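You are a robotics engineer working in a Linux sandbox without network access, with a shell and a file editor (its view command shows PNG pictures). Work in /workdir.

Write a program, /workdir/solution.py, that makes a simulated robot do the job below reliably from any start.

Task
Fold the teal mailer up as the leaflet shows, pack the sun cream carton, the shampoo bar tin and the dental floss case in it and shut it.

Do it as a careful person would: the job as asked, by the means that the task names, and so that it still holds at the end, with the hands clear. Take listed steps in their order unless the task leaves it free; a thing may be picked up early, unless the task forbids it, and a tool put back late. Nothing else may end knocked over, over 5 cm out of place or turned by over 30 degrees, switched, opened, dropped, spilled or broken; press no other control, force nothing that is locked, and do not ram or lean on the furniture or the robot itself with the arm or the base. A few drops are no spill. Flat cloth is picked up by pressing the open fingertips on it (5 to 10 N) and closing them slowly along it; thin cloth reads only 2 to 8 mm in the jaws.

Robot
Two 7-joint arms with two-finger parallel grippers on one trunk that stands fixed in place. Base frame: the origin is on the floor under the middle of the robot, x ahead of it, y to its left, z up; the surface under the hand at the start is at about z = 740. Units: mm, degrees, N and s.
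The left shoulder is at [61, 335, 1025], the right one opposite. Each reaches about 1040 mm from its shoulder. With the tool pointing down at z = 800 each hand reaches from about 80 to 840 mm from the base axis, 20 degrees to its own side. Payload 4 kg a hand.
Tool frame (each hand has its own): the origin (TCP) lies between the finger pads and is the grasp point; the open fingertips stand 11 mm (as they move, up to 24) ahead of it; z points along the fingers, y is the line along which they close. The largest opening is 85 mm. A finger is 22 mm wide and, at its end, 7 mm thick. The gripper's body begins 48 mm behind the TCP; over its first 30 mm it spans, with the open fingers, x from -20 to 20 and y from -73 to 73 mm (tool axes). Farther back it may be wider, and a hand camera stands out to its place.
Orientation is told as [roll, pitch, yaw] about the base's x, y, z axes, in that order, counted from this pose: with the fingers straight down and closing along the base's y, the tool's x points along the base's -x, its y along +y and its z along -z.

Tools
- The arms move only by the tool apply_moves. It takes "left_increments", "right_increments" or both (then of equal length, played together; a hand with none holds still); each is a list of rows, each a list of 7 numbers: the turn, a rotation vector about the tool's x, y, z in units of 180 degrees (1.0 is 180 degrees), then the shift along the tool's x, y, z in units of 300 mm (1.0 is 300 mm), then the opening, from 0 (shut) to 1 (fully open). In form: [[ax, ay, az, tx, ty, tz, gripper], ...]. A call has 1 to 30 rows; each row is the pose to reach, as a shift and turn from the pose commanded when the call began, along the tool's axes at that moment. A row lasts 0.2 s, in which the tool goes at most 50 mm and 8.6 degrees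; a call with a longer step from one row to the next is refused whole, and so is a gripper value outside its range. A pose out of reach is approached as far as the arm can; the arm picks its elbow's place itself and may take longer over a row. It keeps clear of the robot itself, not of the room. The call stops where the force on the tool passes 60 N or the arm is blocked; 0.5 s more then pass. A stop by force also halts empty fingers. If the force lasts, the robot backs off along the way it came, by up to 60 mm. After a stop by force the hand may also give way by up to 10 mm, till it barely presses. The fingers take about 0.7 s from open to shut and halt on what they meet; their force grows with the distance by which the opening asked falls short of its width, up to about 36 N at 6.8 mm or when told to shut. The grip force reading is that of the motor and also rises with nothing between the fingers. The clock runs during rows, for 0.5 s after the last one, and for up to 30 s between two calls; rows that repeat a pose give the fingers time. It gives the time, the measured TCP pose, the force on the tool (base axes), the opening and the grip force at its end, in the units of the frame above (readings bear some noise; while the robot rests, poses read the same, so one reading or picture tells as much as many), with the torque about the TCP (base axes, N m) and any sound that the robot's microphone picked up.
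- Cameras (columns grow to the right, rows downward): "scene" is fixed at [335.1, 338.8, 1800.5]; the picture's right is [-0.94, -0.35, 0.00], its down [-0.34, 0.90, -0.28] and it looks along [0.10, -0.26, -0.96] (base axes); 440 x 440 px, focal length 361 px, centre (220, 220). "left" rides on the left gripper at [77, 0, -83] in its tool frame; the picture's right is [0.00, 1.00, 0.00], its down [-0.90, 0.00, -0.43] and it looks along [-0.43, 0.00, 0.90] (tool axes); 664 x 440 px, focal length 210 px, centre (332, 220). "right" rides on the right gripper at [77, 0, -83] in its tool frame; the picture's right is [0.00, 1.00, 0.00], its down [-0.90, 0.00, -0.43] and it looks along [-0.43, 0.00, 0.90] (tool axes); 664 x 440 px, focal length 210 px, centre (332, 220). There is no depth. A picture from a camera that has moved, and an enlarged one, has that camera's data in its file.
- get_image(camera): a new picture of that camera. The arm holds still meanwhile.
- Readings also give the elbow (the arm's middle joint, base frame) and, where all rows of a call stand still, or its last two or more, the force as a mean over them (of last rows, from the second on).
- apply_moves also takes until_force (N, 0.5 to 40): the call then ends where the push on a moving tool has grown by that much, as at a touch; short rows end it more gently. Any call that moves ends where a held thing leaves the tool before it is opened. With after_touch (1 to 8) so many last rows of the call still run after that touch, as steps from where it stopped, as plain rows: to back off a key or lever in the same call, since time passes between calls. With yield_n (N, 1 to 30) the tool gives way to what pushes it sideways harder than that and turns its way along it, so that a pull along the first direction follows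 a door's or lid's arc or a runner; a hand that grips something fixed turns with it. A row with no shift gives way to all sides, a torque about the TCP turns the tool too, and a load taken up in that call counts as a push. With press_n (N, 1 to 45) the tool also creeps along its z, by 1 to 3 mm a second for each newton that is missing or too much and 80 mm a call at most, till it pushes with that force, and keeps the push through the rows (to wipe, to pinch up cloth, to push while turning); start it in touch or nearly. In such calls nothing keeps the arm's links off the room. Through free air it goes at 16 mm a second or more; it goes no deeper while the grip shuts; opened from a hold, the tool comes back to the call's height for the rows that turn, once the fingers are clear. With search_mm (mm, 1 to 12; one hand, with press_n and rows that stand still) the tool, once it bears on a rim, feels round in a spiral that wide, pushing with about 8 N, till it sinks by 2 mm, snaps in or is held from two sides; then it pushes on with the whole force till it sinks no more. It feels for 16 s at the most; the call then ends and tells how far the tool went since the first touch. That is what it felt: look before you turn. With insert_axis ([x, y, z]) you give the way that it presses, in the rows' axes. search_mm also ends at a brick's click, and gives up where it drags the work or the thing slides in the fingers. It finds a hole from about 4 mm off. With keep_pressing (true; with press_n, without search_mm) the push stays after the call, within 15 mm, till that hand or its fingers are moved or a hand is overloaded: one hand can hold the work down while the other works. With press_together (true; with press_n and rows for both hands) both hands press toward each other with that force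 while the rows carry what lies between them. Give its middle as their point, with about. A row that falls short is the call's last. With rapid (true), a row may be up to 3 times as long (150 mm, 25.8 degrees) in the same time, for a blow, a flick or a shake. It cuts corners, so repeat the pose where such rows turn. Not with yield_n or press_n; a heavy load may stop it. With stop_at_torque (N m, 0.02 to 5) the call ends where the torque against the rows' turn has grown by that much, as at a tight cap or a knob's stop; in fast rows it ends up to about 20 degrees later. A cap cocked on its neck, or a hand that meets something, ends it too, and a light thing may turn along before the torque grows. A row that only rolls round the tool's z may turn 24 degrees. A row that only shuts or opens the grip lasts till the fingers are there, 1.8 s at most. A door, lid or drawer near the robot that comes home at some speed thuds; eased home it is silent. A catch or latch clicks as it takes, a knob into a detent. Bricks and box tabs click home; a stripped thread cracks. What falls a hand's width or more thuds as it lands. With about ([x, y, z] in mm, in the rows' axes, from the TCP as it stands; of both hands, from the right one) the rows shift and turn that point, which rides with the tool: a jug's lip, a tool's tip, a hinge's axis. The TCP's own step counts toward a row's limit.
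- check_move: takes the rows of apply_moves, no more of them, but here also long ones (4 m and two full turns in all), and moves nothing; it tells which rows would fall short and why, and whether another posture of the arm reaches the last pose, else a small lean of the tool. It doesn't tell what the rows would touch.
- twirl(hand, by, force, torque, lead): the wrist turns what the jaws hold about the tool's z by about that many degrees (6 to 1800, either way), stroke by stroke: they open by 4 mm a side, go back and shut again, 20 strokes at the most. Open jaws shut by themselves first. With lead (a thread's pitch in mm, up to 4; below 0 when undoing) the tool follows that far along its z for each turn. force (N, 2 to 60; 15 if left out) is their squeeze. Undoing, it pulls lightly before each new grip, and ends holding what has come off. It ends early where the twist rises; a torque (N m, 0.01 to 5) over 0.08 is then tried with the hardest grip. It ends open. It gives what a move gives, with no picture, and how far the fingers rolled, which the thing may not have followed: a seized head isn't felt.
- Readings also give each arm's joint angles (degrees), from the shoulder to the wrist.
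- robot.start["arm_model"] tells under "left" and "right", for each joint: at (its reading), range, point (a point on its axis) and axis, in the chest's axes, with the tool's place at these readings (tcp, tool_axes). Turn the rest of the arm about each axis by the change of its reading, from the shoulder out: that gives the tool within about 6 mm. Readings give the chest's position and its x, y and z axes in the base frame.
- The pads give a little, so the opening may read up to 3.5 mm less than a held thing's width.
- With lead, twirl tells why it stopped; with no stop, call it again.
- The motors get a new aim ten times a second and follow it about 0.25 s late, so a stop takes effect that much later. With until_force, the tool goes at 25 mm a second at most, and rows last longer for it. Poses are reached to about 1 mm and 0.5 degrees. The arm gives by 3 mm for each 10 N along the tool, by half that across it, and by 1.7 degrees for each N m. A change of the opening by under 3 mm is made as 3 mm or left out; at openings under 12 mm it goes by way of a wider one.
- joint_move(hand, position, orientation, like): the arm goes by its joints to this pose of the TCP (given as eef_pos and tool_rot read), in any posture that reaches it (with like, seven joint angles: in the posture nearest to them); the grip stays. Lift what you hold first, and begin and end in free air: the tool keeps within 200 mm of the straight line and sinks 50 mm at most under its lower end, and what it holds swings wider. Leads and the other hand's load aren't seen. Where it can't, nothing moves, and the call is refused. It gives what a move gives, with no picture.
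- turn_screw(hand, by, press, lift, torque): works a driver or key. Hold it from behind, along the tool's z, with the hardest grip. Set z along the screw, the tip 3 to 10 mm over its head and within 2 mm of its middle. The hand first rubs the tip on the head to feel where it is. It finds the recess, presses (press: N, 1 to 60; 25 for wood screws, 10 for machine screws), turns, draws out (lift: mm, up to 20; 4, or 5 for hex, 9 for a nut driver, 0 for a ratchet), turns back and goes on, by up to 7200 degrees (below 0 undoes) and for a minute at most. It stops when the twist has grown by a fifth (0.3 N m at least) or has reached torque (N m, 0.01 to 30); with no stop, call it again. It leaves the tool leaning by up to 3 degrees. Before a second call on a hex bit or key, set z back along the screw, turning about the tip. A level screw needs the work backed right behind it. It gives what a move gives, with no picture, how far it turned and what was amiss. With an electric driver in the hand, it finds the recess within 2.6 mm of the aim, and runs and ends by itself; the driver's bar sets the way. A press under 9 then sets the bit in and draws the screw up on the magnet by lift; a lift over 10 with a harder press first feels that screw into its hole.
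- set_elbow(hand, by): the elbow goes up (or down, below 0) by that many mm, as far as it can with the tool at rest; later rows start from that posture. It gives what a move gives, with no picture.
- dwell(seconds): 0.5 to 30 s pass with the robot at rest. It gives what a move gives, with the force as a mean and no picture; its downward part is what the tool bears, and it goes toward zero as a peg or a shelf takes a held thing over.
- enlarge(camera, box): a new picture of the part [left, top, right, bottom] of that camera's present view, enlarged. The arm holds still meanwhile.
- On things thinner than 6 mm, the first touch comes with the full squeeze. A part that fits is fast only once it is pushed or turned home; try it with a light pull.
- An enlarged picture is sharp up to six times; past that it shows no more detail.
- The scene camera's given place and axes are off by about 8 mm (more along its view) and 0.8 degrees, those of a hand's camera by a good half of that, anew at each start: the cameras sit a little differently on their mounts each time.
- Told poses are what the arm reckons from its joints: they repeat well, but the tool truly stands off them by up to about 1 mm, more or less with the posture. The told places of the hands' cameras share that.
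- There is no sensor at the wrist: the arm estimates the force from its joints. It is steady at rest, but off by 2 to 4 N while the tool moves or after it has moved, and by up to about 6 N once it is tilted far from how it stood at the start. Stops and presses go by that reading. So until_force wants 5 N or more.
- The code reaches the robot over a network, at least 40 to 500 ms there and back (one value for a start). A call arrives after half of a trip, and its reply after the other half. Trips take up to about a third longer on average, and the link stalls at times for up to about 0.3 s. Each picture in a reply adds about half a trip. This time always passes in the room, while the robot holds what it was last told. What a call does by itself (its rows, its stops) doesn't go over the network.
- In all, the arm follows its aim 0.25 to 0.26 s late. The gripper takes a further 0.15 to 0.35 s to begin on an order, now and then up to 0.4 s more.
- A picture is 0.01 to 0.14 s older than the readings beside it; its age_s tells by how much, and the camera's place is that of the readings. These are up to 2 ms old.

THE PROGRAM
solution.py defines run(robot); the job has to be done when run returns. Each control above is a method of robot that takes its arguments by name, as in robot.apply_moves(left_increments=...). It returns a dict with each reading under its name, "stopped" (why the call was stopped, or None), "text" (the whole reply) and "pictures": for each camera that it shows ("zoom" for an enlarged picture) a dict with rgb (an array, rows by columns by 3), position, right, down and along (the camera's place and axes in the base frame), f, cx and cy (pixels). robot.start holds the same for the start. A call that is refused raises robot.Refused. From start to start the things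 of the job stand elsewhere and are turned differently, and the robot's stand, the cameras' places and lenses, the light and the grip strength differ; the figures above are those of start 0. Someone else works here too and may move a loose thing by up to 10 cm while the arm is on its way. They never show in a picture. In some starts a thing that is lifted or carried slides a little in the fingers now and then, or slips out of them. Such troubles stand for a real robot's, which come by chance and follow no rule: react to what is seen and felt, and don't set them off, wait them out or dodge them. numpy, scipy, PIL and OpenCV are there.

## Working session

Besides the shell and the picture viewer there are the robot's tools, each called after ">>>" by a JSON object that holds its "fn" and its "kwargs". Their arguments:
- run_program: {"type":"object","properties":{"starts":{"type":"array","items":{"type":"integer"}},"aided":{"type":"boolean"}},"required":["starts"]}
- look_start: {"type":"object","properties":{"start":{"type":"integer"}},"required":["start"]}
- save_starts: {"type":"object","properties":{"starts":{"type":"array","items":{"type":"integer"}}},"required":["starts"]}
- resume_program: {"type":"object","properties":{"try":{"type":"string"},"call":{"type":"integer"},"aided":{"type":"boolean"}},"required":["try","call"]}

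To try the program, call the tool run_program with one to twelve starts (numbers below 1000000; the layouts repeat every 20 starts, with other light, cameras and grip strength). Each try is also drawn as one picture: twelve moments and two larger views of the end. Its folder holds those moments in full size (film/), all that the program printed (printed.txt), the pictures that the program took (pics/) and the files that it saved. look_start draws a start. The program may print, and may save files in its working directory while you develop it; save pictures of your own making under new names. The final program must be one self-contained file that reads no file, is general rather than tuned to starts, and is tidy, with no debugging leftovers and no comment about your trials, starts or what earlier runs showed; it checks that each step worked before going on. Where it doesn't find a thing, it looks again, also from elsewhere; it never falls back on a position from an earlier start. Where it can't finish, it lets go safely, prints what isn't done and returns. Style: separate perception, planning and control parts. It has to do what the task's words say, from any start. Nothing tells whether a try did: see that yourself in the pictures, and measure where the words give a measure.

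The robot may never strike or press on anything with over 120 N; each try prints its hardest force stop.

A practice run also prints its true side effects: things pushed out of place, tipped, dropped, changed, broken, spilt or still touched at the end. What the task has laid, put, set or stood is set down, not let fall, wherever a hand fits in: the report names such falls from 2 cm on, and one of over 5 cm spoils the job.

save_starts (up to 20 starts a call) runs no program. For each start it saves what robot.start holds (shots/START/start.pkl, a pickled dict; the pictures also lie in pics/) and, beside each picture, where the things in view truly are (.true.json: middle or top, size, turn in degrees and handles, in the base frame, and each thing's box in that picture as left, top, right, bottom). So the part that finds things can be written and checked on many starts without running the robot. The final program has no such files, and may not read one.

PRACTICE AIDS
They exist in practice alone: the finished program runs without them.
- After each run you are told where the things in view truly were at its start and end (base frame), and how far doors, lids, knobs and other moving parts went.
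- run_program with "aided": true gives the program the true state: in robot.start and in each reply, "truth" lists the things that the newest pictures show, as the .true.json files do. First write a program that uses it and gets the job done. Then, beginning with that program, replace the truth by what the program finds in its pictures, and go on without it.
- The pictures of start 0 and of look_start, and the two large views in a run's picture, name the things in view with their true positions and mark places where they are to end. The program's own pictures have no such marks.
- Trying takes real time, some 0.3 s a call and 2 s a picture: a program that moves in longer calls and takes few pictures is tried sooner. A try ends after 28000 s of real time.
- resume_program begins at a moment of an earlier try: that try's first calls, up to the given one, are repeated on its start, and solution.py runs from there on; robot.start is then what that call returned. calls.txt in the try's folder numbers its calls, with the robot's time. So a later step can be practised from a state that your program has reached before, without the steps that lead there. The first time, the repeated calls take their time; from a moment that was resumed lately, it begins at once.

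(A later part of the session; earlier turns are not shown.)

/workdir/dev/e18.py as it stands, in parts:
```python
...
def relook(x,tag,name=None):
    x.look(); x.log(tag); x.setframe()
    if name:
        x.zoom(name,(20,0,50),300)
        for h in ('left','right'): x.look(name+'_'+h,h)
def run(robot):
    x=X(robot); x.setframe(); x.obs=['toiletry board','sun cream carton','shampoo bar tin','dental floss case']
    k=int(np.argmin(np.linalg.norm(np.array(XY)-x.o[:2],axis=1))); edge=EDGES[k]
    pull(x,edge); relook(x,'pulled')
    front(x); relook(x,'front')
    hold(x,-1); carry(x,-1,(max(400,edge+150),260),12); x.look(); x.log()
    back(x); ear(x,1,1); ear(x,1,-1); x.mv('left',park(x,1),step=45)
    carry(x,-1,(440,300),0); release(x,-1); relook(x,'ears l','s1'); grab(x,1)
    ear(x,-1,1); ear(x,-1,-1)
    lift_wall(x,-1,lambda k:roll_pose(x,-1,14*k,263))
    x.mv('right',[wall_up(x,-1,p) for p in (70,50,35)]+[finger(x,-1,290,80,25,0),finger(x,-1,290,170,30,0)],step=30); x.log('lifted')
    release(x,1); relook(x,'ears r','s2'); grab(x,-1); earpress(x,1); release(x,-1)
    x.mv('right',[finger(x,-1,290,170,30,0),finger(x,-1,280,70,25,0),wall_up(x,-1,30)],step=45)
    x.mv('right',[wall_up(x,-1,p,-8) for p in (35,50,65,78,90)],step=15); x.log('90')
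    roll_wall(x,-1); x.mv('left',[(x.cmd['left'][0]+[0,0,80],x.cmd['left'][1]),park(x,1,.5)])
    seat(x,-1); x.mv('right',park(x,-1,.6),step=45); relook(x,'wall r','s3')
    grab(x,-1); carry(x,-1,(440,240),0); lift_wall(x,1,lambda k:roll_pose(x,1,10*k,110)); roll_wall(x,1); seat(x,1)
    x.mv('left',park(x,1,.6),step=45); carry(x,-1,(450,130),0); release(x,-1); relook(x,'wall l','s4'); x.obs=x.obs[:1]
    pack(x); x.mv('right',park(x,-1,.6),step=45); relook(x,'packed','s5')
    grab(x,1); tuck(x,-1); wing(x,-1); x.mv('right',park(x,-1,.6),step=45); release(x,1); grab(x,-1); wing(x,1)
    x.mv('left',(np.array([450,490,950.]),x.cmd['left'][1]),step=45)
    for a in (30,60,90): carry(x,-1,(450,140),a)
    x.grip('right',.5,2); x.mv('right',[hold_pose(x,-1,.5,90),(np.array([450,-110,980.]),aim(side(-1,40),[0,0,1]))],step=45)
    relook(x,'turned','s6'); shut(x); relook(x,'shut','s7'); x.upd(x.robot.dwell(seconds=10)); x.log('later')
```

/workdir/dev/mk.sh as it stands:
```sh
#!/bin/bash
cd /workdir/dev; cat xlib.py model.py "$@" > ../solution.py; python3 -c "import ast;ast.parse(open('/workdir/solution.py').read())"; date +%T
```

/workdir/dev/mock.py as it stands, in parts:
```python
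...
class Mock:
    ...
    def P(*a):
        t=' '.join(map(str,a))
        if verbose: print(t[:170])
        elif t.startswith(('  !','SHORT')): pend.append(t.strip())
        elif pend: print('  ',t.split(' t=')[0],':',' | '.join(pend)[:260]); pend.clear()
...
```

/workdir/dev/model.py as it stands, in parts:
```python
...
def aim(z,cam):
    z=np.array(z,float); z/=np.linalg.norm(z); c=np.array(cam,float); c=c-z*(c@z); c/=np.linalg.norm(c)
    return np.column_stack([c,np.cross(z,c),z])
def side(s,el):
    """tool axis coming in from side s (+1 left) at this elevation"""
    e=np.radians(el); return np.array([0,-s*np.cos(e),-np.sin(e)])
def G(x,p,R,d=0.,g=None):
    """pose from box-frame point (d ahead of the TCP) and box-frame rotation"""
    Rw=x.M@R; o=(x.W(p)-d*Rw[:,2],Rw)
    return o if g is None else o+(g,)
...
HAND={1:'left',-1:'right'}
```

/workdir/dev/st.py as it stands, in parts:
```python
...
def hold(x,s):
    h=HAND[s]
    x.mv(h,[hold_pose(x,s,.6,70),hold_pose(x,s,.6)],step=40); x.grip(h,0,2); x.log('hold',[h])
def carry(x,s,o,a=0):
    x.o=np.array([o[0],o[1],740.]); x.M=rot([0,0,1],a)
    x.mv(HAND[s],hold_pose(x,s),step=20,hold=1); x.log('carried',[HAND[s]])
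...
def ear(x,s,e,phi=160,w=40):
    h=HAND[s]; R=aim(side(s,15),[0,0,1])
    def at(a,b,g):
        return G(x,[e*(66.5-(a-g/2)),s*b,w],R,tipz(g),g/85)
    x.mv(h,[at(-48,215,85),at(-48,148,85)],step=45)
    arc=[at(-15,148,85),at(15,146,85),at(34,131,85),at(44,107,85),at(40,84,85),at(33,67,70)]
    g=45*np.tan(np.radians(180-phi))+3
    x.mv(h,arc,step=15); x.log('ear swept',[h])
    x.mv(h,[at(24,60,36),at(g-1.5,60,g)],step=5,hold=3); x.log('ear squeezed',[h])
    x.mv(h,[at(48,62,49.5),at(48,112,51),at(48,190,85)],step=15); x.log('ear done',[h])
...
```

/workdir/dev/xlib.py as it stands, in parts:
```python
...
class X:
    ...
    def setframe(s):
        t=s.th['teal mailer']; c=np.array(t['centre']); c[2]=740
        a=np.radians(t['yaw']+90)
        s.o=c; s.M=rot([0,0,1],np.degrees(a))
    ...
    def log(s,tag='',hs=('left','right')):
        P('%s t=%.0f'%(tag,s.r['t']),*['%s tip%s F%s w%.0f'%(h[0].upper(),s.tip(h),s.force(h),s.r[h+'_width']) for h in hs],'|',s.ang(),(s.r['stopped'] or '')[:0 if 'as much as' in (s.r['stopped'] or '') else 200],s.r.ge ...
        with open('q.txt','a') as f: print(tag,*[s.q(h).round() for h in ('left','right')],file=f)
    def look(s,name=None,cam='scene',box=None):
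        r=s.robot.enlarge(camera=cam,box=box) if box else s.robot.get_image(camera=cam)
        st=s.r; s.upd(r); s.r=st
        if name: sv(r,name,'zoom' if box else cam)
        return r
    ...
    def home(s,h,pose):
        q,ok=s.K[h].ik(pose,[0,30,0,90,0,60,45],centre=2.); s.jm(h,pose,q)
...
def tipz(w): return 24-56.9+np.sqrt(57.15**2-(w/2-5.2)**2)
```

```bash
cd /workdir/dev; python3 - <<'E'
s=open('st.py').read()
s=s.replace("""    h=HAND[s]; R=aim(side(s,15),[0,0,1])
    def at(a,b,g):
        return G(x,[e*(66.5-(a-g/2)),s*b,w],R,tipz(g),g/85)""","""    h=HAND[s]
    def at(a,b,g):
        R=aim(side(s,np.interp(b,[140,150,190],[15,20,30])),[0,0,1])
        return G(x,[e*(66.5-(a-g/2)),s*b,w],R,tipz(g),g/85)""")
s=s.replace("[at(-48,215,85),at(-48,148,85)]","[at(-48,200,85),at(-48,148,85)]")
open('st.py','w').write(s)
s=open('e18.py').read()
s=s.replace("def run(robot):","""def fix(x,h):
    q=x.q(h)
    if q[5]<-15 or abs(q[4])>100 or abs(q[2])>100: P('rehome',h,q); x.home(h,x.cmd[h])
def run(robot):""").replace("    x.look(); x.log(tag); x.setframe()","    for h in ('left','right'): fix(x,h)\n    x.look(); x.log(tag); x.setframe()")
open('e18.py','w').write(s)
E
./mk.sh st.py st2.py e18.py; OMP_NUM_THREADS=1 python3 mock.py 8 16 | cut -c1-220
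```

```text
06:29:05
start 8
   arc : !table right -15 row 2/11
   under : !obst right 13 sun cream carton row 1
start 16
   turned : !slack right 6 row 1 [ 29.  75. -54.  16.  36. 111. 134.]
```

>>> {"fn": "run_program", "kwargs": {"starts": [8,16], "aided": true}}

```text
start 8: the program ran to its end; ended at 437 s after 216 calls; force stops 0; side effects: none; picture: runs/032_start8/film.png
truly, at the start (base frame, mm): teal mailer middle [448.0, 259.0, 741.0], turned -91.0 degrees; sun cream carton middle [404.0, -118.0, 756.0], turned -88.0 degrees; teal mailer inside top [452.0, 259.0, 743.0], turned -91.0 degrees; shampoo bar tin middle [485.0, -107.0, 755.0], turned -99.0 degrees; dental floss case middle [569.0, -129.0, 754.0], turned -85.0 degrees; toiletry board middle [489.0, -119.0, 745.0], turned -91.0 degrees; teal mailer left outer wall middle [451.0, 404.0, 741.0], turned to 0.0 degrees (shut 90.0, open 0.0); teal mailer left back ear middle [552.0, 393.0, 741.0], turned to 0.0 degrees (shut 90.0, open 0.0); teal mailer left wall top middle [452.0, 444.0, 741.0], turned to 0.0 degrees (shut 90.0, open 0.0); teal mailer back wall middle [552.0, 258.0, 741.0], turned to -0.0 degrees (shut 90.0, open 0.0); teal mailer left inner wall middle [452.0, 484.0, 741.0], turned to 0.0 degrees (shut 90.0, open 0.0); teal mailer left front ear middle [349.0, 396.0, 741.0], turned to -0.0 degrees (shut 90.0, open 0.0); teal mailer front wall middle [346.0, 261.0, 741.0], turned to 0.0 degrees (shut 90.0, open 0.0); teal mailer left lid wing middle [656.0, 381.0, 741.0], turned to 0.0 degrees (shut 90.0, open 0.0); teal mailer right inner wall middle [445.0, 35.0, 741.0], turned to 0.0 degrees (shut 90.0, open 0.0); teal mailer lid middle [653.0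, 256.0, 741.0], turned to 0.0 degrees (shut 90.0, open 0.0)
truly, at the end (base frame, mm): teal mailer middle [456.0, 75.0, 742.0], turned 5.0 degrees; sun cream carton middle [541.0, -11.0, 750.0], turned 18.0 degrees; teal mailer inside top [456.0, 79.0, 743.0], turned 5.0 degrees; shampoo bar tin middle [434.0, 111.0, 753.0], turned -4.0 degrees; dental floss case middle [559.0, 229.0, 748.0], turned 85.0 degrees; teal mailer lid middle [450.0, 135.0, 879.0], turned to 3.4 degrees (shut 90.0, open 0.0); teal mailer front wall middle [463.0, 9.0, 778.0], turned to 90.8 degrees (shut 90.0, open 0.0); teal mailer tuck flap middle [454.0, 101.0, 959.0], turned to 57.2 degrees (shut 90.0, open 0.0); teal mailer left wall top middle [352.0, 65.0, 814.0], turned to 94.8 degrees (shut 90.0, open 0.0); teal mailer left lid wing middle [351.0, 98.0, 878.0], turned to 77.8 degrees (shut 90.0, open 0.0); teal mailer back wall middle [450.0, 140.0, 778.0], turned to 91.0 degrees (shut 90.0, open 0.0); teal mailer right lid wing middle [554.0, 117.0, 878.0], turned to 81.0 degrees (shut 90.0, open 0.0); teal mailer right wall top middle [561.0, 85.0, 815.0], turned to 82.5 degrees (shut 90.0, open 0.0); teal mailer left inner wall middle [355.0, 65.0, 778.0], turned to 84.6 degrees (shut 90.0, open 0.0); teal mailer left outer wall middle [348.0, 65.0, 778.0], turned to 89.7 degrees (shut 90.0, open 0.0); teal mailer right inner wall middle [557.0, 85.0, 779.0], turned to 96.9 degrees (shut 90.0, open 0.0)
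truly, parts that move: teal mailer left outer wall turns from 90 (shut) to 0 (open) degrees: 0 at the start, -0.1 to 90.3 on the way, 89.7 at the end; teal mailer left back ear turns from 90 (shut) to 0 (open) degrees: 0 at the start, -5.5 to 161.5 on the way, 89.6 at the end; teal mailer left wall top turns from 90 (shut) to 0 (open) degrees: 0 at the start, -0.2 to 99.7 on the way, 94.8 at the end; teal mailer back wall turns from 90 (shut) to 0 (open) degrees: -0 at the start, -0 to 138.3 on the way, 91 at the end; teal mailer left inner wall turns from 90 (shut) to 0 (open) degrees: 0 at the start, -0.1 to 108.8 on the way, 84.6 at the end; teal mailer left front ear turns from 90 (shut) to 0 (open) degrees: -0 at the start, -5.5 to 161.7 on the way, 89.6 at the end; teal mailer front wall turns from 90 (shut) to 0 (open) degrees: 0 at the start, 0 to 137.6 on the way, 90.8 at the end; teal mailer left lid wing turns from 90 (shut) to 0 (open) degrees: 0 at the start, -0.2 to 147.8 on the way, 77.8 at the end

start 16: the program crashed; ended at 383 s after 196 calls; force stops 3, the hardest at 83 N; side effects: post box front is still touched; post box right front ear is still touched; picture: runs/032_start16/film.png
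truly, at the start (base frame, mm): teal mailer middle [391.0, 260.0, 741.0], turned -99.0 degrees; sun cream carton middle [580.0, -227.0, 756.0], turned 2.0 degrees; teal mailer inside top [395.0, 259.0, 743.0], turned -99.0 degrees; shampoo bar tin middle [570.0, -147.0, 755.0], turned -9.0 degrees; dental floss case middle [592.0, -62.0, 754.0], turned 5.0 degrees; teal mailer back wall middle [493.0, 243.0, 741.0], turned to -0.0 degrees (shut 90.0, open 0.0); teal mailer left back ear middle [513.0, 377.0, 741.0], turned to 0.0 degrees (shut 90.0, open 0.0); teal mailer lid middle [593.0, 227.0, 741.0], turned to -0.0 degrees (shut 90.0, open 0.0); teal mailer left outer wall middle [415.0, 403.0, 741.0], turned to 0.0 degrees (shut 90.0, open 0.0); teal mailer right back ear middle [469.0, 110.0, 741.0], turned to 0.0 degrees (shut 90.0, open 0.0); teal mailer left lid wing middle [614.0, 349.0, 741.0], turned to 0.0 degrees (shut 90.0, open 0.0); teal mailer left wall top middle [421.0, 442.0, 741.0], turned to 0.0 degrees (shut 90.0, open 0.0); teal mailer front wall middle [289.0, 277.0, 741.0], turned to 0.0 degrees (shut 90.0, open 0.0); teal mailer right outer wall middle [367.0, 117.0, 741.0], turned to 0.0 degrees (shut 90.0, open 0.0); teal mailer right lid wing middle [573.0, 104.0, 741.0], turned to 0.0 degrees (shut 90.0, open 0.0); teal mailer left front ear middle [313.0, 410.0, 741.0], turned to -0.0 degrees (shut 90.0, open 0.0)
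truly, at the end (base frame, mm): teal mailer middle [364.0, 326.0, 808.0], turned -141.0 degrees; sun cream carton middle [360.0, 132.0, 760.0], turned 35.0 degrees; teal mailer inside top [365.0, 324.0, 804.0], turned -141.0 degrees; shampoo bar tin middle [367.0, 202.0, 755.0], turned -70.0 degrees; dental floss case middle [410.0, 234.0, 754.0], turned -36.0 degrees; teal mailer right front ear middle [303.0, 232.0, 843.0], turned to 88.0 degrees (shut 90.0, open 0.0); teal mailer right inner wall middle [317.0, 179.0, 808.0], turned to 46.7 degrees (shut 90.0, open 0.0); teal mailer left wall top middle [492.0, 334.0, 808.0], turned to 83.7 degrees (shut 90.0, open 0.0); teal mailer right wall top middle [279.0, 182.0, 808.0], turned to 43.4 degrees (shut 90.0, open 0.0); teal mailer left front ear middle [467.0, 364.0, 844.0], turned to 89.6 degrees (shut 90.0, open 0.0); teal mailer right outer wall middle [278.0, 221.0, 808.0], turned to 49.3 degrees (shut 90.0, open 0.0); teal mailer left inner wall middle [466.0, 360.0, 808.0], turned to 95.7 degrees (shut 90.0, open 0.0); teal mailer left outer wall middle [471.0, 365.0, 808.0], turned to 89.7 degrees (shut 90.0, open 0.0); teal mailer front wall middle [386.0, 297.0, 874.0], turned to 91.1 degrees (shut 90.0, open 0.0); teal mailer right back ear middle [303.0, 232.0, 772.0], turned to 87.2 degrees (shut 90.0, open 0.0); teal mailer left lid wing middle [547.0, 296.0, 748.0], turned to 1.2 degrees (shut 90.0, open 0.0)
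truly, parts that move: teal mailer back wall turns from 90 (shut) to 0 (open) degrees: -0 at the start, -0.1 to 140.1 on the way, 87.9 at the end; teal mailer left back ear turns from 90 (shut) to 0 (open) degrees: 0 at the start, -8.5 to 160.7 on the way, 89.6 at the end; teal mailer lid turns from 90 (shut) to 0 (open) degrees: -0 at the start, -43.5 to 25.4 on the way, 8.8 at the end; teal mailer left outer wall turns from 90 (shut) to 0 (open) degrees: 0 at the start, 0 to 90.3 on the way, 89.7 at the end; teal mailer right back ear turns from 90 (shut) to 0 (open) degrees: 0 at the start, -0.7 to 159.7 on the way, 87.2 at the end; teal mailer left lid wing turns from 90 (shut) to 0 (open) degrees: 0 at the start, -0.4 to 9.9 on the way, 1.2 at the end; teal mailer left wall top turns from 90 (shut) to 0 (open) degrees: 0 at the start, 0 to 99.4 on the way, 83.7 at the end; teal mailer front wall turns from 90 (shut) to 0 (open) degrees: 0 at the start, 0 to 141 on the way, 91.1 at the end
Traceback (most recent call last):
  File "solution.py", line 458, in run
    relook(x,'turned','s6'); shut(x); relook(x,'shut','s7'); x.upd(x.robot.dwell(seconds=10)); x.log('later')
                             ~~~~^^^
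  File "solution.py", line 400, in shut
    x.move(left=[up(A(-24,back=90),80),A(-24,back=90),A(-24,back=15)],right=[Bp(-150,130),Bp(-130,50),Bp(-80,40)],step=45); x.mv('right',Bp(-73.7,40),step=5)
                                                                                                                            ~~~~^^^^^^^^^^^^^^^^^^^^^^^^^^^^^
  File "solution.py", line 117, in mv
    def mv(s,h,w,**kw): return s.move(**{h:w},**kw)
                               ~~~~~~^^^^^^^^^^^^^^
  File "solution.py", line 91, in move
    r=s.upd(s.robot.apply_moves(**args,**kw))
            ~~~~~~~~~~~~~~~~~~~^^^^^^^^^^^^^
Refused: row 1 steps farther than a row can; nothing moved
```

```bash
cd /workdir/dev; grep -v SOUND ../runs/032_start8/log.txt | cut -c1-215 | sed -E 's/ +/ /g; s/tilt 0//' | awk 'NR>0' | grep -vE '^(wing|ear swept|ear squeezed|seat|a[0-9]|lid|T )' | cut -c1-200 | head -90
```

```text
down {1: 1, -1: 1} t=24 L tip[ 85.4 213.2 2.9] F[ 0.6 -1.3 0.7] w0 R tip[ 85.9 -211.8 2.8] F[0.5 0.4 0.5] w0 | | box [0. 0. 1.] yaw -91  
pulled t=26 L tip[ 71.5 213. 2.7] F[ 2.6 -1.8 0.2] w0 R tip[ 72. -212.6 2.6] F[-1.6 -0.8 0.6] w0 | | box [3.5 1. 1. ] yaw -90  
up t=28 L tip[ 79.9 215.8 120.5] F[-0.2 -1.6 -1.6] w0 R tip[ 80.8 -215.6 119.6] F[-1.5 1.1 0.6] w0 | | box [3.5 1. 1. ] yaw -90  
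pulled t=28 L tip[ 79.9 215.8 120.5] F[-0.2 -1.6 -1.6] w0 R tip[ 80.8 -215.6 119.6] F[-1.5 1.1 0.6] w0 | | box [3.5 1. 1. ] yaw -90  
press t=34 L tip[ 45.8 -29.7 10. ] F[-1. 1.5 25. ] w0 R tip[-158. -39.8 57.8] F[ 0.2 -0.3 1.4] w0 | | box [0. 0. 1.] yaw -90  
 !table right -17 row 3/11
arc t=37 L tip[ 52. -28.7 10.2] F[ 7.2 2.5 31.9] w0 R tip[-105.7 -39.7 32. ] F[-3.1 -0.2 3.5] w0 | F=55 | box [9. 1. 1.] yaw -90  
push t=39 L tip[ 52. -28.8 10.2] F[ 7.3 2.6 31.9] w0 R tip[-34.7 -39.5 34.5] F[-3. -1.3 8.7] w0 | F=137 lFE=-4 rFE=-4 | box [9. 1. 1.] yaw -90  
held t=45 L tip[ 51.9 -28.8 10.2] F[ 7.2 2.6 32. ] w0 R tip[-34.3 -39.5 34.2] F[-2.1 -0.8 8.2] w0 | F=138 lFE=-6 rFE=-6 | box [9. 1. 1.] yaw -90  
rel t=48 L tip[ 51.9 -28.8 10.2] F[ 7. 2.4 32.1] w0 R tip[-110.4 -40.2 130.1] F[0.6 0. 0.1] w0 | F=80 lFE=-1 rFE=-1 | box [9. 1. 1.] yaw -90  
SHORT left 13 [-34.7 34.3 7.3 85.5 -26.2 82. 50. ]
away t=53 L tip[ 58. 229.1 186.7] F[ 1.1 0.2 -0.7] w0 R tip[-110.2 -40. 129.6] F[-1. -1.4 1.8] w0 | F=80 lFE=-1 rFE=-1 | box [8. 1. 1.] yaw -90  
front t=53 L tip[ 58. 229.1 186.7] F[ 1.1 0.2 -0.7] w0 R tip[-110.2 -40. 129.6] F[-1. -1.4 1.8] w0 | F=80 lFE=-1 rFE=-1 | box [8. 1. 1.] yaw -90  
hold t=58 R tip[-65.1 -38.8 35.8] F[ 0.5 -0.1 1.9] w3 | F=90 lFE=-1 rFE=-1 | box [2. 0. 2.] yaw -90  
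carried t=60 R tip[-65.1 -39.8 35.8] F[-1.7 1.1 1. ] w3 | F=90 lFE=-1 rFE=-1 | box [ 2. -0.4 2. ] yaw -78  
 t=60 L tip[ 70.1 218. 187. ] F[ 0.5 0.1 -1.4] w0 R tip[-65.1 -39.8 35.8] F[-1.7 1.1 1. ] w3 | F=90 lFE=-1 rFE=-1 | box [ 2. -0.4 2. ] yaw -78  
rolled t=64 L tip[210.5 182.1 166.4] F[-0.2 -1.5 -0.7] w60 R tip[-65.8 -61.6 103.4] F[-2.2 1.3 0.4] w3 | F=83 lFE=-1 rFE=-1 rI=3 rO=2 rW=3 | box [ 0.6 -11.4 75. ] yaw -78 tilt 19 
40 t=71 L tip[170.8 125.9 108.4] F[ 6.2 1. -0.1] w3 R tip[-69.9 -39.7 35.7] F[-6.6 -3.1 1.3] w3 | B=15 F=100 Lid=25 lFE=-1 lG=10 rFE=-1 rO=1 rW=1 | box [-5.1 0.1 12. ] yaw -77 tilt 9 
90 t=74 L tip[ 68.1 125. 148.8] F[ 4.8 0.9 -0.7] w3 R tip[-67.5 -39.5 35.8] F[-4.6 -2.7 2.2] w3 | B=84 F=91 Lid=6 lO=1 rFE=-1 rO=1 rW=1 | box [-1. 0.2 3. ] yaw -78 tilt 1 
130 t=76 L tip[ 16. 124.9 135.1] F[ 4. -0.3 6.9] w4 R tip[-73.9 -40. 35.7] F[-4.3 -2.9 2.9] w3 | B=122 F=80 Lid=-25 lFE=-1 lO=1 rFE=-1 rG=1 rO=0 | box [-2. 0.4 2. ] yaw -77  
top t=77 L tip[ 0.3 124.9 122.7] F[ 0.8 2.1 11.3] w3 R tip[-73.9 -40. 36. ] F[-4.5 -2.8 3.5] w3 | B=137 F=80 Lid=-39 lBE=-3 lFE=-1 rFE=-1 rG=1 rO=-1 | box [-2. 0.4 2. ] yaw -77  
held t=83 L tip[ 0.1 124.7 121.7] F[0.7 1.8 9. ] w3 R tip[-73.8 -40. 35.9] F[-4.5 -2.8 3.2] w3 | B=138 F=80 Lid=-41 lBE=-6 lFE=-1 rFE=-1 rG=1 | box [-2. 0.4 2. ] yaw -77  
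back t=86 L tip[110.5 123.6 138.1] F[ 0.5 -1.9 -1.5] w3 R tip[-65.2 -39.7 36. ] F[-1.1 0.1 2.4] w3 | B=85 F=90 Lid=-25 lBE=-1 lG=0 rBE=-1 rFE=-1 rW=1 | box [ 2. -0.4 2. ] yaw -78  
let go t=89 L tip[109.4 203.5 138.1] F[-1.4 -0.4 -2.1] w60 R tip[-65.2 -39.6 36.5] F[-0.7 -0.5 2.8] w3 | B=71 F=90 lBE=-1 lFE=-1 lG=1 rBE=-1 rFE=-1 rW=1 | box [ 2. -0.4 2. ] yaw -78  
ear done t=100 L tip[ 61.1 178.3 33.3] F[ 1.6 -1.3 -0.2] w85 | B=70 F=90 lBE=86 lFE=-1 lG=1 rFE=-1 rW=1 | box [ 2. -0.4 2. ] yaw -78  
ear done t=110 L tip[-61.1 177.7 33.8] F[-0.1 -2.6 -0.8] w85 | B=66 F=90 lBE=86 lFE=86 rBE=-1 rFE=-1 rW=1 | box [ 2. -0.4 2. ] yaw -78  
carried t=114 R tip[-65.3 -39.4 36.1] F[-0.6 0.3 1.7] w3 | B=65 F=90 lBE=86 lFE=86 rBE=-1 rFE=-1 rI=1 rW=1 | box [2. 0. 2.] yaw -90  
released t=118 R tip[ 0.3 -256.4 181. ] F[-2.7 0.5 0.7] w43 | lBE=86 lFE=86 rBE=-1 rFE=-1 rG=1 rI=1 rW=1 | box [2. 0. 1.] yaw -90  
ears l t=118 L tip[-57.9 210.1 179.9] F[ 1.3 -1.6 -1.3] w85 R tip[ 0.3 -256.4 181. ] F[-2.7 0.5 0.7] w43 | lBE=86 lFE=86 rBE=-1 rFE=-1 rG=1 rI=1 rW=1 | box [2. 0. 1.] yaw -90  
hold t=124 L tip[-66.8 38.3 35.9] F[1.3 0.5 0.1] w3 | B=65 F=90 lBE=86 lFE=86 rFE=-1 rI=1 rW=1 | box [0. 0. 2.] yaw -90  
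ear done t=134 R tip[ 62.3 -178.7 33.7] F[-3.3 1.7 3.7] w85 | B=71 F=90 lBE=85 lFE=86 rBE=84 rFE=-1 rG=1 rI=1 rW=1 | box [0. 0. 2.] yaw -90  
ear done t=145 R tip[ -60. -178.8 32.5] F[-3.1 2.5 2.8] w85 | B=66 F=90 lBE=85 lFE=86 rBE=84 rFE=85 rI=1 rW=1 | box [0. 0. 2.] yaw -90  
 !obst right 14 sun cream carton row 1
under t=151 L tip[-66.8 54. 89.6] F[ 0.8 -0.8 -1.4] w3 R tip[ 1.1 -214.6 57.6] F[-3.6 1.3 2.5] w0 | B=65 F=76 lBE=85 lFE=85 lO=8 lW=3 rBE=84 rFE=85 rI=1 rW=1 | box [-2. 5. 51.] yaw -90 tilt 19 
down t=153 L tip[-66.1 37.8 36. ] F[ 2.7 -1.7 0.8] w3 R tip[ 0.9 -215.2 57.8] F[-4.4 0.7 0.6] w0 | B=65 F=90 lBE=85 lFE=85 lO=1 lW=1 rBE=84 rFE=85 rI=6 rO=28 rW=6 | box [ 1. -1. 2.] yaw -90  
90 t=157 R tip[ 0. -115.2 123.8] F[-2.2 1.6 2.9] w0 | B=65 F=90 lBE=85 lFE=85 lO=1 rBE=88 rFE=89 rG=1 rI=4 rO=86 rW=5 | box [0. 0. 2.] yaw -90  
lifted t=162 L tip[-66.3 38.3 36.4] F[ 1.6 -0.9 -0.9] w3 R tip[ 0.3 -290.7 169.6] F[-3.9 3.4 2.2] w0 | B=65 F=90 lBE=85 lFE=85 lI=1 lO=0 lW=1 rBE=84 rFE=86 rI=1 rW=1 | box [0. 0. 2.] yaw -90  
released t=165 L tip[ 0.1 255.8 180.2] F[ 0.1 -1.3 -0.4] w43 | lBE=85 lFE=85 lG=1 lI=1 lO=0 lW=1 rG=1 rI=1 rO=40 rW=1 | box [0. 0. 1.] yaw -90  
ears r t=165 L tip[ 0.1 255.8 180.2] F[ 0.1 -1.3 -0.4] w43 R tip[ 0.6 -290.4 169.4] F[-3. 1.5 2.4] w0 | lBE=85 lFE=85 lG=1 lI=1 lO=0 lW=1 rG=1 rI=1 rO=40 rW=1 | box [0. 0. 1.] yaw -90  
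hold t=173 R tip[-65. -39. 35.3] F[-2.2 0.9 -0.1] w3 | B=64 F=90 lBE=85 lFE=85 lI=1 rBE=84 rFE=86 rI=1 rO=39 rW=1 | box [ 2. -1. 2.] yaw -90  
earpress t=179 L tip[ 1. 106.2 61.1] F[1.2 0.9 4.7] w77 R tip[-65.2 -39.3 34.8] F[-1.7 0.5 0.7] w3 | B=86 F=90 lBE=85 lFE=84 lG=1 lW=1 rBE=84 rFE=86 rO=39 rW=1 | box [ 2. -1. 2.] yaw -90  
released t=183 R tip[ 0.7 -257.1 180.1] F[-1. 1. 2.1] w43 | B=86 F=89 Lid=-20 lBE=85 lFE=84 lG=1 lI=1 lW=1 rI=1 rW=1 | box [ 2. -1. 1.] yaw -90  
90 t=191 L tip[ 0.9 106. 61.4] F[ 0.2 -0.2 5.6] w77 R tip[ -8.1 -115.2 123.4] F[-2.9 -1. 2.6] w0 | lBE=85 lFE=85 lG=1 lW=1 rBE=89 rFE=89 rG=1 rI=4 rO=86 rW=4 | box [ 2. -1. 2.] yaw -90  
low t=198 L tip[ 0.5 106. 61.3] F[ 0.1 -0.5 5.5] w77 R tip[ -6.3 -94.2 7.5] F[ 0.6 -2.9 5.9] w35 | F=89 lBE=87 lFE=87 lG=1 lO=1 lW=1 rBE=91 rFE=90 rI=61 rO=90 rW=99 | box [2. 0. 1.] yaw -90  
shut t=201 L tip[ 0.7 105.8 61.3] F[0.7 0.1 7.5] w77 R tip[ -7.6 -106.3 8.5] F[-0.8 -1.7 6.8] w9 | F=89 lBE=83 lFE=82 lG=1 lW=1 rBE=90 rFE=90 rI=109 rO=90 rW=71 | box [ 1. -1. 1.] yaw -90  
open t=206 L tip[ 0.7 105.8 61.3] F[0.6 0.1 7.4] w77 R tip[ -7.5 -105.4 97.4] F[-0.1 -0.6 -0.5] w42 | lBE=82 lFE=82 lG=1 lW=1 rBE=90 rFE=90 rG=1 rI=101 rO=90 rW=78 | box [ 1. -1. 1.] yaw -90  
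wall r t=219 L tip[ -0.3 255.4 180.1] F[ 1.9 -0.5 0.1] w42 R tip[ 0.6 -256.4 180.1] F[-2.4 1.5 1.3] w51 | lBE=82 lFE=81 lG=1 lI=1 lW=1 rBE=90 rFE=90 rG=1 rI=99 rO=90 rW=80 | box [ 1. -1. 1.] yaw -90  
hold t=224 R tip[-65.2 -39.5 35.8] F[-1.2 0. 1.3] w3 | B=88 F=89 Lid=-20 lBE=82 lFE=81 lG=1 rBE=90 rFE=90 rI=99 rO=90 rW=80 | box [2. 0. 2.] yaw -90  
carried t=226 R tip[-65.4 -39.4 35.6] F[-1.9 1.6 1.7] w3 | B=88 F=90 Lid=-20 lBE=82 lFE=81 rBE=90 rFE=90 rG=1 rI=99 rO=90 rW=80 | box [2. 0. 2.] yaw -90  
under t=232 L tip[ 0.4 216.2 46.2] F[1.7 2.5 0.6] w0 R tip[-65.4 -49.4 45.7] F[-2.4 -2.6 0.8] w3 | B=88 F=90 lFE=81 lI=2 lO=4 lW=3 rBE=90 rFE=90 rI=99 rO=90 rW=81 | box [ 1. -5. 18.] yaw -90 tilt 9 
down t=232 L tip[ 0.1 214.2 44.8] F[ 0.8 -0.7 -1.5] w0 R tip[-65.2 -39. 36.1] F[-1.8 -1.3 3.1] w3 | F=89 lBE=82 lFE=82 lI=6 lO=23 lW=7 rBE=90 rFE=90 rI=98 rO=90 rW=81 | box [2. 0. 2.] yaw -90  
90 t=236 L tip[ -0.3 113.5 124.8] F[ 0.1 -0.6 -1.6] w0 | F=90 lBE=89 lFE=89 lG=1 lI=5 lO=86 lW=5 rFE=90 rI=98 rO=90 rW=81 | box [2. 0. 2.] yaw -90  
low t=243 L tip[-7.4 94. 9.1] F[1.3 3.2 6.5] w37 R tip[-65.3 -39.1 35.5] F[-0.1 0. 4.7] w3 | F=90 lBE=90 lFE=90 lI=59 lO=90 lW=100 rBE=90 rFE=90 rI=98 rO=90 rW=81 | box [2. 0. 1.] yaw -90  
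shut t=246 L tip[ -7.3 105.1 9.6] F[-0.4 0.2 5.1] w9 R tip[-65.1 -39.3 35.7] F[-0.7 1.3 0.7] w3 | F=90 lBE=90 lFE=90 lI=109 lO=90 lW=71 rBE=90 rFE=90 rI=98 rO=90 rW=81 | box [2. 0. 2.] yaw -90  
open t=250 L tip[ -7.8 104.1 98.8] F[0.6 0.9 0.5] w42 R tip[-65. -38.7 35.6] F[-1.5 0.9 1.3] w3 | F=90 lBE=90 lFE=90 lG=1 lI=100 lO=90 lW=79 rFE=90 rI=98 rO=90 rW=81 | box [2. 1. 2.] yaw -90  
carried t=262 R tip[-65.6 -39.2 35.8] F[-0.5 1.3 0.2] w3 | B=89 F=90 lFE=90 lI=93 lO=90 lW=87 rBE=90 rFE=90 rI=98 rO=90 rW=81 | box [1. 0. 2.] yaw -90  
released t=266 R tip[ 0.3 -256. 180.2] F[-3.9 -0.4 1.7] w43 | Lid=-20 lG=1 lW=87 rBE=90 rFE=90 rG=1 rI=98 rO=90 rW=81 | box [1. 0. 1.] yaw -90  
wall l t=266 L tip[-10.3 365.6 180.3] F[ 1.9 -0.2 -0.1] w52 R tip[ 0.3 -256. 180.2] F[-3.9 -0.4 1.7] w43 | Lid=-20 lG=1 lW=87 rBE=90 rFE=90 rG=1 rI=98 rO=90 rW=81 | box [1. 0. 1.] yaw -90  
{'name': 'shampoo bar tin', 'centre': [485.0, -107.0, 755.0], 'size': [53.0, 53.0, 19.0], 'yaw': -99.0, 'tilt': 0, 'foot_top_z': [746.0, 765.0]}
gripped t=274 R tip[ 34.5 -236.7 9.1] F[-1.6 -0.8 1.7] w52 | B=89 F=90 Lid=-20 lG=1 lO=90 lW=87 rG=1 rI=98 rO=90 rW=81 | box [0. 0. 1.] yaw -90  
down t=278 R tip[-21.9 27.1 6.2] F[ 1.4 -0.5 2.1] w52 | B=89 F=90 Lid=-20 lBE=90 lFE=90 lI=93 lO=90 lW=87 rI=98 rO=90 rW=81 | box [0. 0. 1.] yaw -90  
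open t=280 R tip[-21.9 27.2 6.3] F[ 1.4 -0.5 2.5] w62 | B=89 F=90 Lid=-20 lBE=90 lFE=90 lI=93 lO=90 lW=87 rI=98 rO=90 rW=81 | box [0. 0. 1.] yaw -90  
up t=281 R tip[-22.2 27.2 124.9] F[-0.5 -0.9 0.6] w62 | B=89 F=90 Lid=-20 lBE=90 lFE=90 lG=1 lI=93 lO=90 lW=87 rW=81 | box [0. 0. 1.] yaw -90  
{'name': 'dental floss case', 'centre': [569.0, -129.0, 754.0], 'size': [44.0, 50.0, 17.0], 'yaw': -85.0, 'tilt': 0, 'foot_top_z': [746.0, 763.0]}
gripped t=287 R tip[ 118. -259.5 9.9] F[ 0.6 -1.1 1.1] w50 | B=89 F=90 Lid=-22 lG=1 lO=90 lW=87 rG=-1 rI=98 rO=90 rW=81 | box [ 5. -3. 1.] yaw -88  
down t=292 R tip[32.2 26.6 6.6] F[ 0.6 -0.6 1.8] w50 | B=90 Lid=-24 lBE=90 lG=1 lI=93 lO=90 lW=86 rG=-3 rI=98 rO=90 rW=82 | box [-151. 193. 26.] yaw -99 tilt 22 
open t=294 R tip[32.1 26.7 6.8] F[-0.1 -0.6 1.9] w59 | B=90 Lid=-24 lBE=90 lG=1 lI=93 lO=90 lW=86 rG=-3 rI=98 rO=90 rW=82 | box [-151. 193. 26.] yaw -99 tilt 22 
up t=295 R tip[ 31.6 26.9 125.3] F[1.1 0.1 0.3] w59 | B=90 Lid=-20 lBE=90 lG=1 lI=93 lO=90 lW=86 rG=-1 rO=90 rW=82 | box [-157. 194. 1.] yaw -99  
{'name': 'sun cream carton', 'centre': [404.0, -118.0, 756.0], 'size': [105.0, 36.0, 21.0], 'yaw': -88.0, 'tilt': 0, 'foot_top_z': [746.0, 767.0]}
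gripped t=301 R tip[ -46.9 -248.2 11.8] F[-0.3 -1.5 0.9] w35 | B=90 F=90 Lid=-20 lBE=90 lFE=90 lG=1 lI=93 lO=90 lW=86 | box [-157. 194. 1.] yaw -99  
down t=306 R tip[ 5.1 -38.3 8.9] F[-0.4 -1.9 2.5] w35 | Lid=-20 lBE=90 lG=1 lO=90 lW=86 rG=-1 rI=98 rO=90 rW=82 | box [-157. 194. 1.] yaw -99  
open t=308 R tip[ 5. -38.3 9. ] F[ 0.5 -1.5 2.6] w45 | Lid=-20 lBE=90 lG=1 lO=90 lW=86 rG=-1 rI=98 rO=90 rW=82 | box [-157. 194. 1.] yaw -99  
up t=309 R tip[ 4.9 -37.9 125.6] F[-0.9 -2. 2.9] w45 | Lid=-20 lBE=90 lFE=90 lG=1 lI=93 lO=90 lW=86 rG=-1 rO=90 rW=82 | box [-157. 194. 1.] yaw -99  
packed t=313 L tip[-11.4 365.6 180.3] F[ 0.7 -2.7 -1. ] w52 R tip[ 0.2 -256.6 180.3] F[-2. 1.2 2. ] w51 | B=90 F=90 Lid=-20 lBE=90 lFE=90 lG=1 lI=93 lO=90 lW=86 | box [-157. 194. 1.] yaw -99  
hold t=318 L tip[-66.8 37.8 36.3] F[ 0.8 -0. 0.9] w3 | B=90 F=90 Lid=-20 lFE=90 lG=1 lI=93 lO=90 lW=86 rI=98 rO=90 rW=82 | box [0. 0. 2.] yaw -99  
tuck t=324 R tip[132.1 -54.8 222.5] F[-4.7 2.2 2.5] w3 | B=90 F=90 Lid=-24 T=1 lFE=90 lI=93 lO=90 lW=86 rG=-1 rI=98 rW=82 | box [0. 0. 2.] yaw -99  
top t=329 L tip[-66.3 38.2 36.3] F[1.6 0.7 0.5] w3 R tip[ 87.8 -54.7 193.6] F[-4.7 -2.6 8.3] w3 | B=88 F=90 Lid=-22 T=112 lFE=90 lI=93 lO=90 lW=86 rG=-1 rI=98 rW=82 | box [0. 0. 2.] yaw -99  
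let go t=335 R tip[ 69.3 -128.3 258.9] F[-4.8 0.3 3.2] w30 | B=90 F=90 T=58 lFE=90 lI=93 lO=90 lW=86 rG=-1 rI=98 rO=90 rW=82 | box [0. 0. 1.] yaw -99  
released t=354 L tip[ 0.1 255.7 180.1] F[-0.5 -0.9 -2.2] w43 | Lid=-21 T=58 lFE=90 lG=1 lI=93 lO=90 lW=86 rG=81 rI=97 rO=90 rW=82 | box [0. 0. 1.] yaw -99  
hold t=360 R tip[-65.4 -38.1 36.2] F[-1.7 -1.6 1.5] w3 | B=90 F=90 Lid=-20 lFE=90 lI=93 lO=90 lW=86 rG=81 rI=97 rO=90 rW=82 | box [2. 0.3 2. ] yaw -99  
SHORT left 74 [-57.1 85.4 -48.8 39.6 -1.2 117.2 108.7]
carried t=379 R tip[-66.5 -39.6 36.5] F[-1.8 2.7 5.5] w3 | B=90 F=90 Lid=-20 lFE=90 lI=93 lO=90 lW=86 rG=81 rI=97 rO=90 rW=82 | box [ 0.4 -1.4 2. ] yaw -60  
carried t=381 R tip[-66.8 -40.5 36.4] F[-0.4 2.4 4.4] w3 | B=90 F=90 Lid=-20 lFE=90 lI=93 lO=90 lW=86 rG=81 rI=97 rO=90 rW=82 | box [ 0.6 -3.1 2. ] yaw -31  
carried t=382 R tip[-67.4 -40.6 36.3] F[-1.3 1.5 5.2] w3 | B=90 F=90 Lid=-20 lFE=90 lI=93 lO=90 lW=86 rG=81 rI=97 rO=90 rW=82 | box [-1. -3. 2.] yaw 0  
turned t=388 L tip[328.6 6.3 203.7] F[-1.8 -1.9 -1.9] w85 R tip[-232.5 0.1 224.5] F[-0.7 2.4 3.1] w43 | B=90 F=90 Lid=-20 T=58 lFE=90 lG=78 lI=93 lW=86 rG=81 rW=82 | box [-1. -2. 1.] yaw 0  
B up t=403 L tip[37.5 0.6 70.8] F[-2. 0.8 -0.3] w78 R tip[-113. 0.2 57. ] F[3.4 4.2 6. ] w50 | B=91 F=91 Lid=4 lG=78 lI=84 lO=90 lW=95 rG=81 rI=97 rW=82 | box [-37. -5. 2.] yaw 6  stopped in row 3 
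58 t=410 L tip[37.6 0.8 69.7] F[-1.6 -0.6 -1.2] w77 R tip[-49.2 0.2 93.4] F[2. 4.1 3.4] w60 | B=91 F=91 Lid=3 T=57 lG=78 lI=84 lO=90 lW=95 rG=81 rI=97 rW=82 | box [-46. -3. 2.] yaw 3  
63 t=411 L tip[36.8 0.7 67.7] F[0.3 0.1 0.2] w74 R tip[-51.3 0.1 92.3] F[1.4 5.7 4.4] w60 | B=91 F=91 Lid=3 lG=78 lI=85 lO=90 lW=95 rG=81 rI=97 rO=90 rW=82 | box [-50. -3. 2.] yaw 4  
69 t=414 L tip[36.3 0.4 64.2] F[-0.8 0.5 0.3] w71 R tip[-56.2 -0.1 92.6] F[2.3 3.8 4.4] w60 | B=91 F=91 Lid=3 lG=78 lI=85 lO=90 lW=95 rG=81 rI=97 rO=90 rW=82 | box [-53. -3. 2.] yaw 4  
B away t=415 L tip[35.8 1.2 64.2] F[-0.7 -0. -0.2] w71 R tip[-122.2 0.2 139.5] F[2.5 5.5 3.8] w60 | B=91 F=91 Lid=3 T=57 lG=78 lI=85 lW=95 rG=81 rI=97 rO=90 rW=82 | box [-54. -3. 2.] yaw 4  
```

```bash
cd /workdir/dev; cat > lv.py <<'E'
import sys,re,glob
# usage: lv.py run regex t0 t1  : compact log (angles only where changed by >=2)
d=sorted(glob.glob('/workdir/runs/%s*'%sys.argv[1]))[-1]; pat=sys.argv[2] if len(sys.argv)>2 else '.'
t0,t1=(float(sys.argv[3]),float(sys.argv[4])) if len(sys.argv)>4 else (0,1e9)
last={}; lh={}; t=0
for l in open(d+'/log.txt'):
    l=l.rstrip(); m=re.search(r' t=(\d+)',l)
    if m: t=float(m.group(1))
    if not(t0<=t<=t1) or not re.search(pat,l): continue
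    if not m or '|' not in l: print(re.sub(r'\s+',' ',l)[:110]); continue
    a,b=l.split('|',1); out=[]
    for n,v in re.findall(r'(\w+)=(-?\d+)',b):
        if abs(int(v)-last.get(n,0))>=2: out.append(n+'='+v); last[n]=int(v)
    a=re.sub(r'-?\d+\.\d*',lambda k:str(round(float(k.group()))),a); a=re.sub(r'\[ +','[',re.sub(r' +',' ',a)).replace(' ]',']').replace('tip','')
    for h,p in re.findall(r'([LR])(\[.*?w\d+)',a):
        k=p.split('F')[0]+p.split('w')[-1]
        if lh.get(h)==k: a=a.replace(h+p+' ','')
        lh[h]=k
    bx=b.split('|')[-1] if 'box' in b else ''
    bx=re.sub(r'-?\d+\.\d*',lambda k:str(round(float(k.group()))),bx); bx=re.sub(r'\[ +','[',re.sub(r' +',' ',bx)).replace(' tilt 0','').replace(' ]',']').replace('box ','')
    print(a.strip(),' '.join(out),bx.strip()[:90])
E
python3 lv.py 032_start8 'seat|SOUND' | cut -c1-120; python3 lv.py 032_start8 '^(lid|turned|SH|  !)' 380 404; echo; python3 lv.py 032_start16 . 140 262
```

```text
 SOUND heard: click, click ['stopped', 'text', 't', 'chest position', 'chest axes', 'heard', 'truth', 'picture
seat t=212 R [-7 -104 76] F[0 -3 5] w0 B=84 F=84 Lid=-20 rBE=90 rFE=90 rI=99 rO=90 rW=80 [1 -1 1] yaw -90
seat t=213 R [-7 -103 76] F[0 -2 8] w0 B=87 F=88 [1 -1 1] yaw -90
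seat t=215 R [-7 -103 76] F[-2 -2 12] w0  [1 -1 1] yaw -90
seated t=216 R [-7 -104 110] F[-1 0 0] w0  [1 -1 1] yaw -90
 SOUND heard: click, click ['stopped', 'text', 't', 'chest position', 'chest axes', 'heard', 'truth', 'picture
seat t=254 L [-8 104 77] F[-1 0 4] w0 F=90 lBE=90 lFE=90 lI=99 lO=90 lW=81 [2 1 2] yaw -90
seat t=255 L [-8 103 76] F[-3 1 11] w0  [2 1 2] yaw -90
seat t=256 L [-8 103 76] F[-4 0 17] w0 lI=93 lW=87 [2 1 2] yaw -90
seated t=257 L [-8 103 111] F[1 0 -1] w0  [2 1 2] yaw -90
turned t=388 L [329 6 204] F[-2 -2 -2] w85 R [-232 0 224] F[-1 2 3] w43 B=90 F=90 Lid=-20 T=58 lFE=90 lG=78 lI=93 lW=86 rG=81 rW=82 [-1 -2 1] yaw 0
lid t=396 L [73 1 86] F[-1 -2 0] w82 R [-66 -1 49] F[0 4 4] w61 Lid=-12 rI=97 rO=90 [-1 0 2] yaw 0
lid t=397 L [54 0 86] F[-2 -1 -1] w82 R [-67 -1 49] F[0 4 4] w61 Lid=5 [-2 0 2] yaw 0
lid t=398 L [48 1 82] F[3 -1 1] w83 R [-67 -1 50] F[-2 4 4] w61 Lid=17 lO=90 [-3 0 2] yaw 0
lid t=400 L [47 -1 82] F[12 -1 11] w86 R [-69 -2 50] F[-6 3 4] w61 Lid=21 lI=84 lW=95 [-5 -1 1] yaw 0
lid t=401 L [44 -2 77] F[9 -2 13] w82 R [-70 -2 50] F[-6 3 4] w61  [-6 -1 1] yaw 0
lid t=402 L [39 0 73] F[3 -1 6] w80 R [-69 -2 50] F[-5 3 4] w61  [-5 -1 1] yaw 0

under t=142 L [-66 54 89] F[-1 0 1] w3 R [0 -215 57] F[0 1 0] w0 B=67 F=77 lBE=84 lFE=84 lO=8 lW=3 rBE=83 rFE=86 [-1 6 50] yaw -90 tilt 19
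down t=144 L [-65 38 36] F[2 1 1] w3 R [0 -215 57] F[-1 1 -2] w0 F=90 lO=1 lW=1 rI=5 rO=27 rW=6 [1 1 3] yaw -90 tilt 1
90 t=148 R [0 -115 122] F[-1 2 0] w0 rBE=88 rFE=89 rO=86 rW=4 [1 2 2] yaw -90
lifted t=152 L [-66 39 36] F[0 0 0] w3 R [-1 -290 168] F[-1 1 -1] w0 rBE=83 rFE=86 rI=1 rO=40 rW=1 [1 2 2] yaw -90
released t=155 L [1 256 180] F[1 0 0] w43  [1 2 1] yaw -90
ears r t=155 L [1 256 180] F[1 0 0] w43 R [0 -290 168] F[0 2 0] w0  [1 2 1] yaw -90
hold t=163 R [-66 -39 35] F[0 1 -2] w3  [-1 -1 2] yaw -90 tilt 1
earpress t=168 L [2 106 61] F[2 1 6] w77 R [-66 -39 34] F[-1 0 0] w3 B=87 [-1 -2 2] yaw -90
released t=172 R [0 -256 180] F[0 2 -1] w43 B=89 F=92 Lid=-22 [-1 -2 1] yaw -90
90 t=180 L [2 106 61] F[0 -1 6] w77 R [-8 -115 123] F[0 1 0] w0 rBE=89 rFE=90 rI=3 rO=88 rW=4 [-1 -2 1] yaw -90
a45 t=181 L [2 106 61] F[-1 0 5] w77 R [-8 -96 93] F[0 0 2] w55 lBE=87 lFE=86 rI=13 rO=90 rW=36 [-1 -1 3] yaw -90 tilt 1
a90 t=183 L [2 106 61] F[-1 0 5] w77 R [-8 -84 62] F[-1 0 2] w61 F=90 lFE=84 rI=11 rW=77 [-1 -1 1] yaw -90
a120 t=184 L [2 106 61] F[-1 -1 5] w77 R [-7 -86 44] F[0 0 4] w49 lBE=85 rI=20 rW=99 [-1 -1 1] yaw -90
low t=186 L [2 106 61] F[0 -1 5] w77 R [-7 -94 13] F[-4 -7 13] w37 rI=57 [-1 -1 1] yaw -90
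a170 t=188 L [2 106 61] F[-1 -1 6] w77 R [-7 -97 12] F[-2 -1 11] w28 rI=69 rW=93 [-1 -1 1] yaw -90
shut t=190 L [1 106 60] F[0 0 5] w77 R [-7 -102 12] F[0 4 9] w9 lBE=83 rI=107 rW=73 [-1 3 1] yaw -90
open t=193 L [1 106 60] F[0 0 5] w77 R [-8 -105 96] F[0 0 -2] w43 rI=100 rW=79 [-1 3 1] yaw -90
 SOUND heard: click, click ['stopped', 'text', 't', 'chest position', 'chest axes', 'heard', 'truth', 'picture
seat t=199 R [-8 -103 76] F[-1 0 5] w0 B=87 rW=81 [-1 3 1] yaw -90
seat t=200 R [-8 -103 76] F[-2 -1 9] w0  [-1 3 1] yaw -90
seat t=202 R [-8 -103 76] F[-3 -2 12] w0  [-1 3 1] yaw -90
seated t=203 R [-7 -104 109] F[-1 1 -1] w0 rI=98 [-1 4 1] yaw -90
wall r t=206 L [0 256 180] F[0 -1 0] w42 R [0 -256 180] F[0 1 0] w51  [-1 4 1] yaw -90
hold t=211 R [-66 -39 35] F[-1 1 0] w3  [0 -1 2] yaw -90
carried t=212 R [-66 -39 34] F[-1 2 0] w3  [-1 0 2] yaw -90
under t=218 L [1 217 45] F[0 6 0] w0 R [-66 -49 46] F[0 -1 1] w3 lO=3 [-1 -6 19] yaw -90 tilt 9
down t=219 L [0 215 44] F[-1 1 0] w0 R [-66 -38 35] F[1 0 1] w3 lI=5 lO=23 lW=6 [-1 0 2] yaw -90
90 t=223 L [0 114 124] F[1 1 2] w0 lBE=89 lFE=89 lO=86 [-1 0 2] yaw -90
a45 t=224 L [-7 95 95] F[0 2 2] w55 R [-66 -38 35] F[-1 -2 0] w3 lI=13 lO=90 lW=33 [-1 0 2] yaw -90
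a90 t=226 L [-7 83 64] F[0 0 3] w61 R [-67 -38 35] F[0 2 -1] w3 lW=75 [-1 0 2] yaw -90
a120 t=227 L [-7 86 45] F[-2 0 3] w49 R [-66 -38 35] F[0 2 -2] w3 lI=19 lW=99 [-1 0 2] yaw -90
low t=229 L [-7 94 8] F[-1 4 5] w36 R [-66 -40 35] F[0 0 -2] w3 lI=60 [-1 -1 2] yaw -90
a170 t=230 L [-7 97 8] F[0 0 4] w27 R [-67 -38 35] F[-1 0 -2] w3 lI=81 lW=85 [-1 0 2] yaw -90
shut t=232 L [-7 105 8] F[0 1 5] w9 R [-66 -38 35] F[0 0 -1] w3 lI=109 lW=71 [-1 0 2] yaw -90
open t=236 L [-8 105 98] F[0 0 -2] w42 R [-67 -38 35] F[0 0 -1] w3 lI=101 lW=78 [-1 0 2] yaw -90
 SOUND heard: click, click ['stopped', 'text', 't', 'chest position', 'chest axes', 'heard', 'truth', 'picture
seat t=239 L [-7 103 77] F[-2 -1 7] w0 lI=98 lW=81 [-1 0 2] yaw -90
seat t=240 L [-7 103 76] F[-3 -1 13] w0  [-1 0 2] yaw -90
seat t=242 L [-7 103 76] F[-4 -1 18] w0 lI=93 lW=86 [-1 0 2] yaw -90
seated t=242 L [-7 104 110] F[-1 -2 0] w0  [-1 0 2] yaw -90
carried t=247 R [-67 -39 35] F[-1 1 0] w3 B=89 [-1 -1 2] yaw -90
released t=252 R [0 -257 179] F[-1 1 -1] w43  [-1 0 1] yaw -90
wall l t=252 L [-9 366 179] F[1 1 -1] w52 R [0 -257 179] F[-1 1 -1] w43  [-1 0 1] yaw -90
{'name': 'shampoo bar tin', 'centre': [570.0, -147.0, 755.0], 'size': [53.0, 53.0, 19.0], 'yaw': -9.0, 'tilt':
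gripped t=258 R [120 -277 8] F[0 0 0] w52  [0 0 1] yaw -90
```

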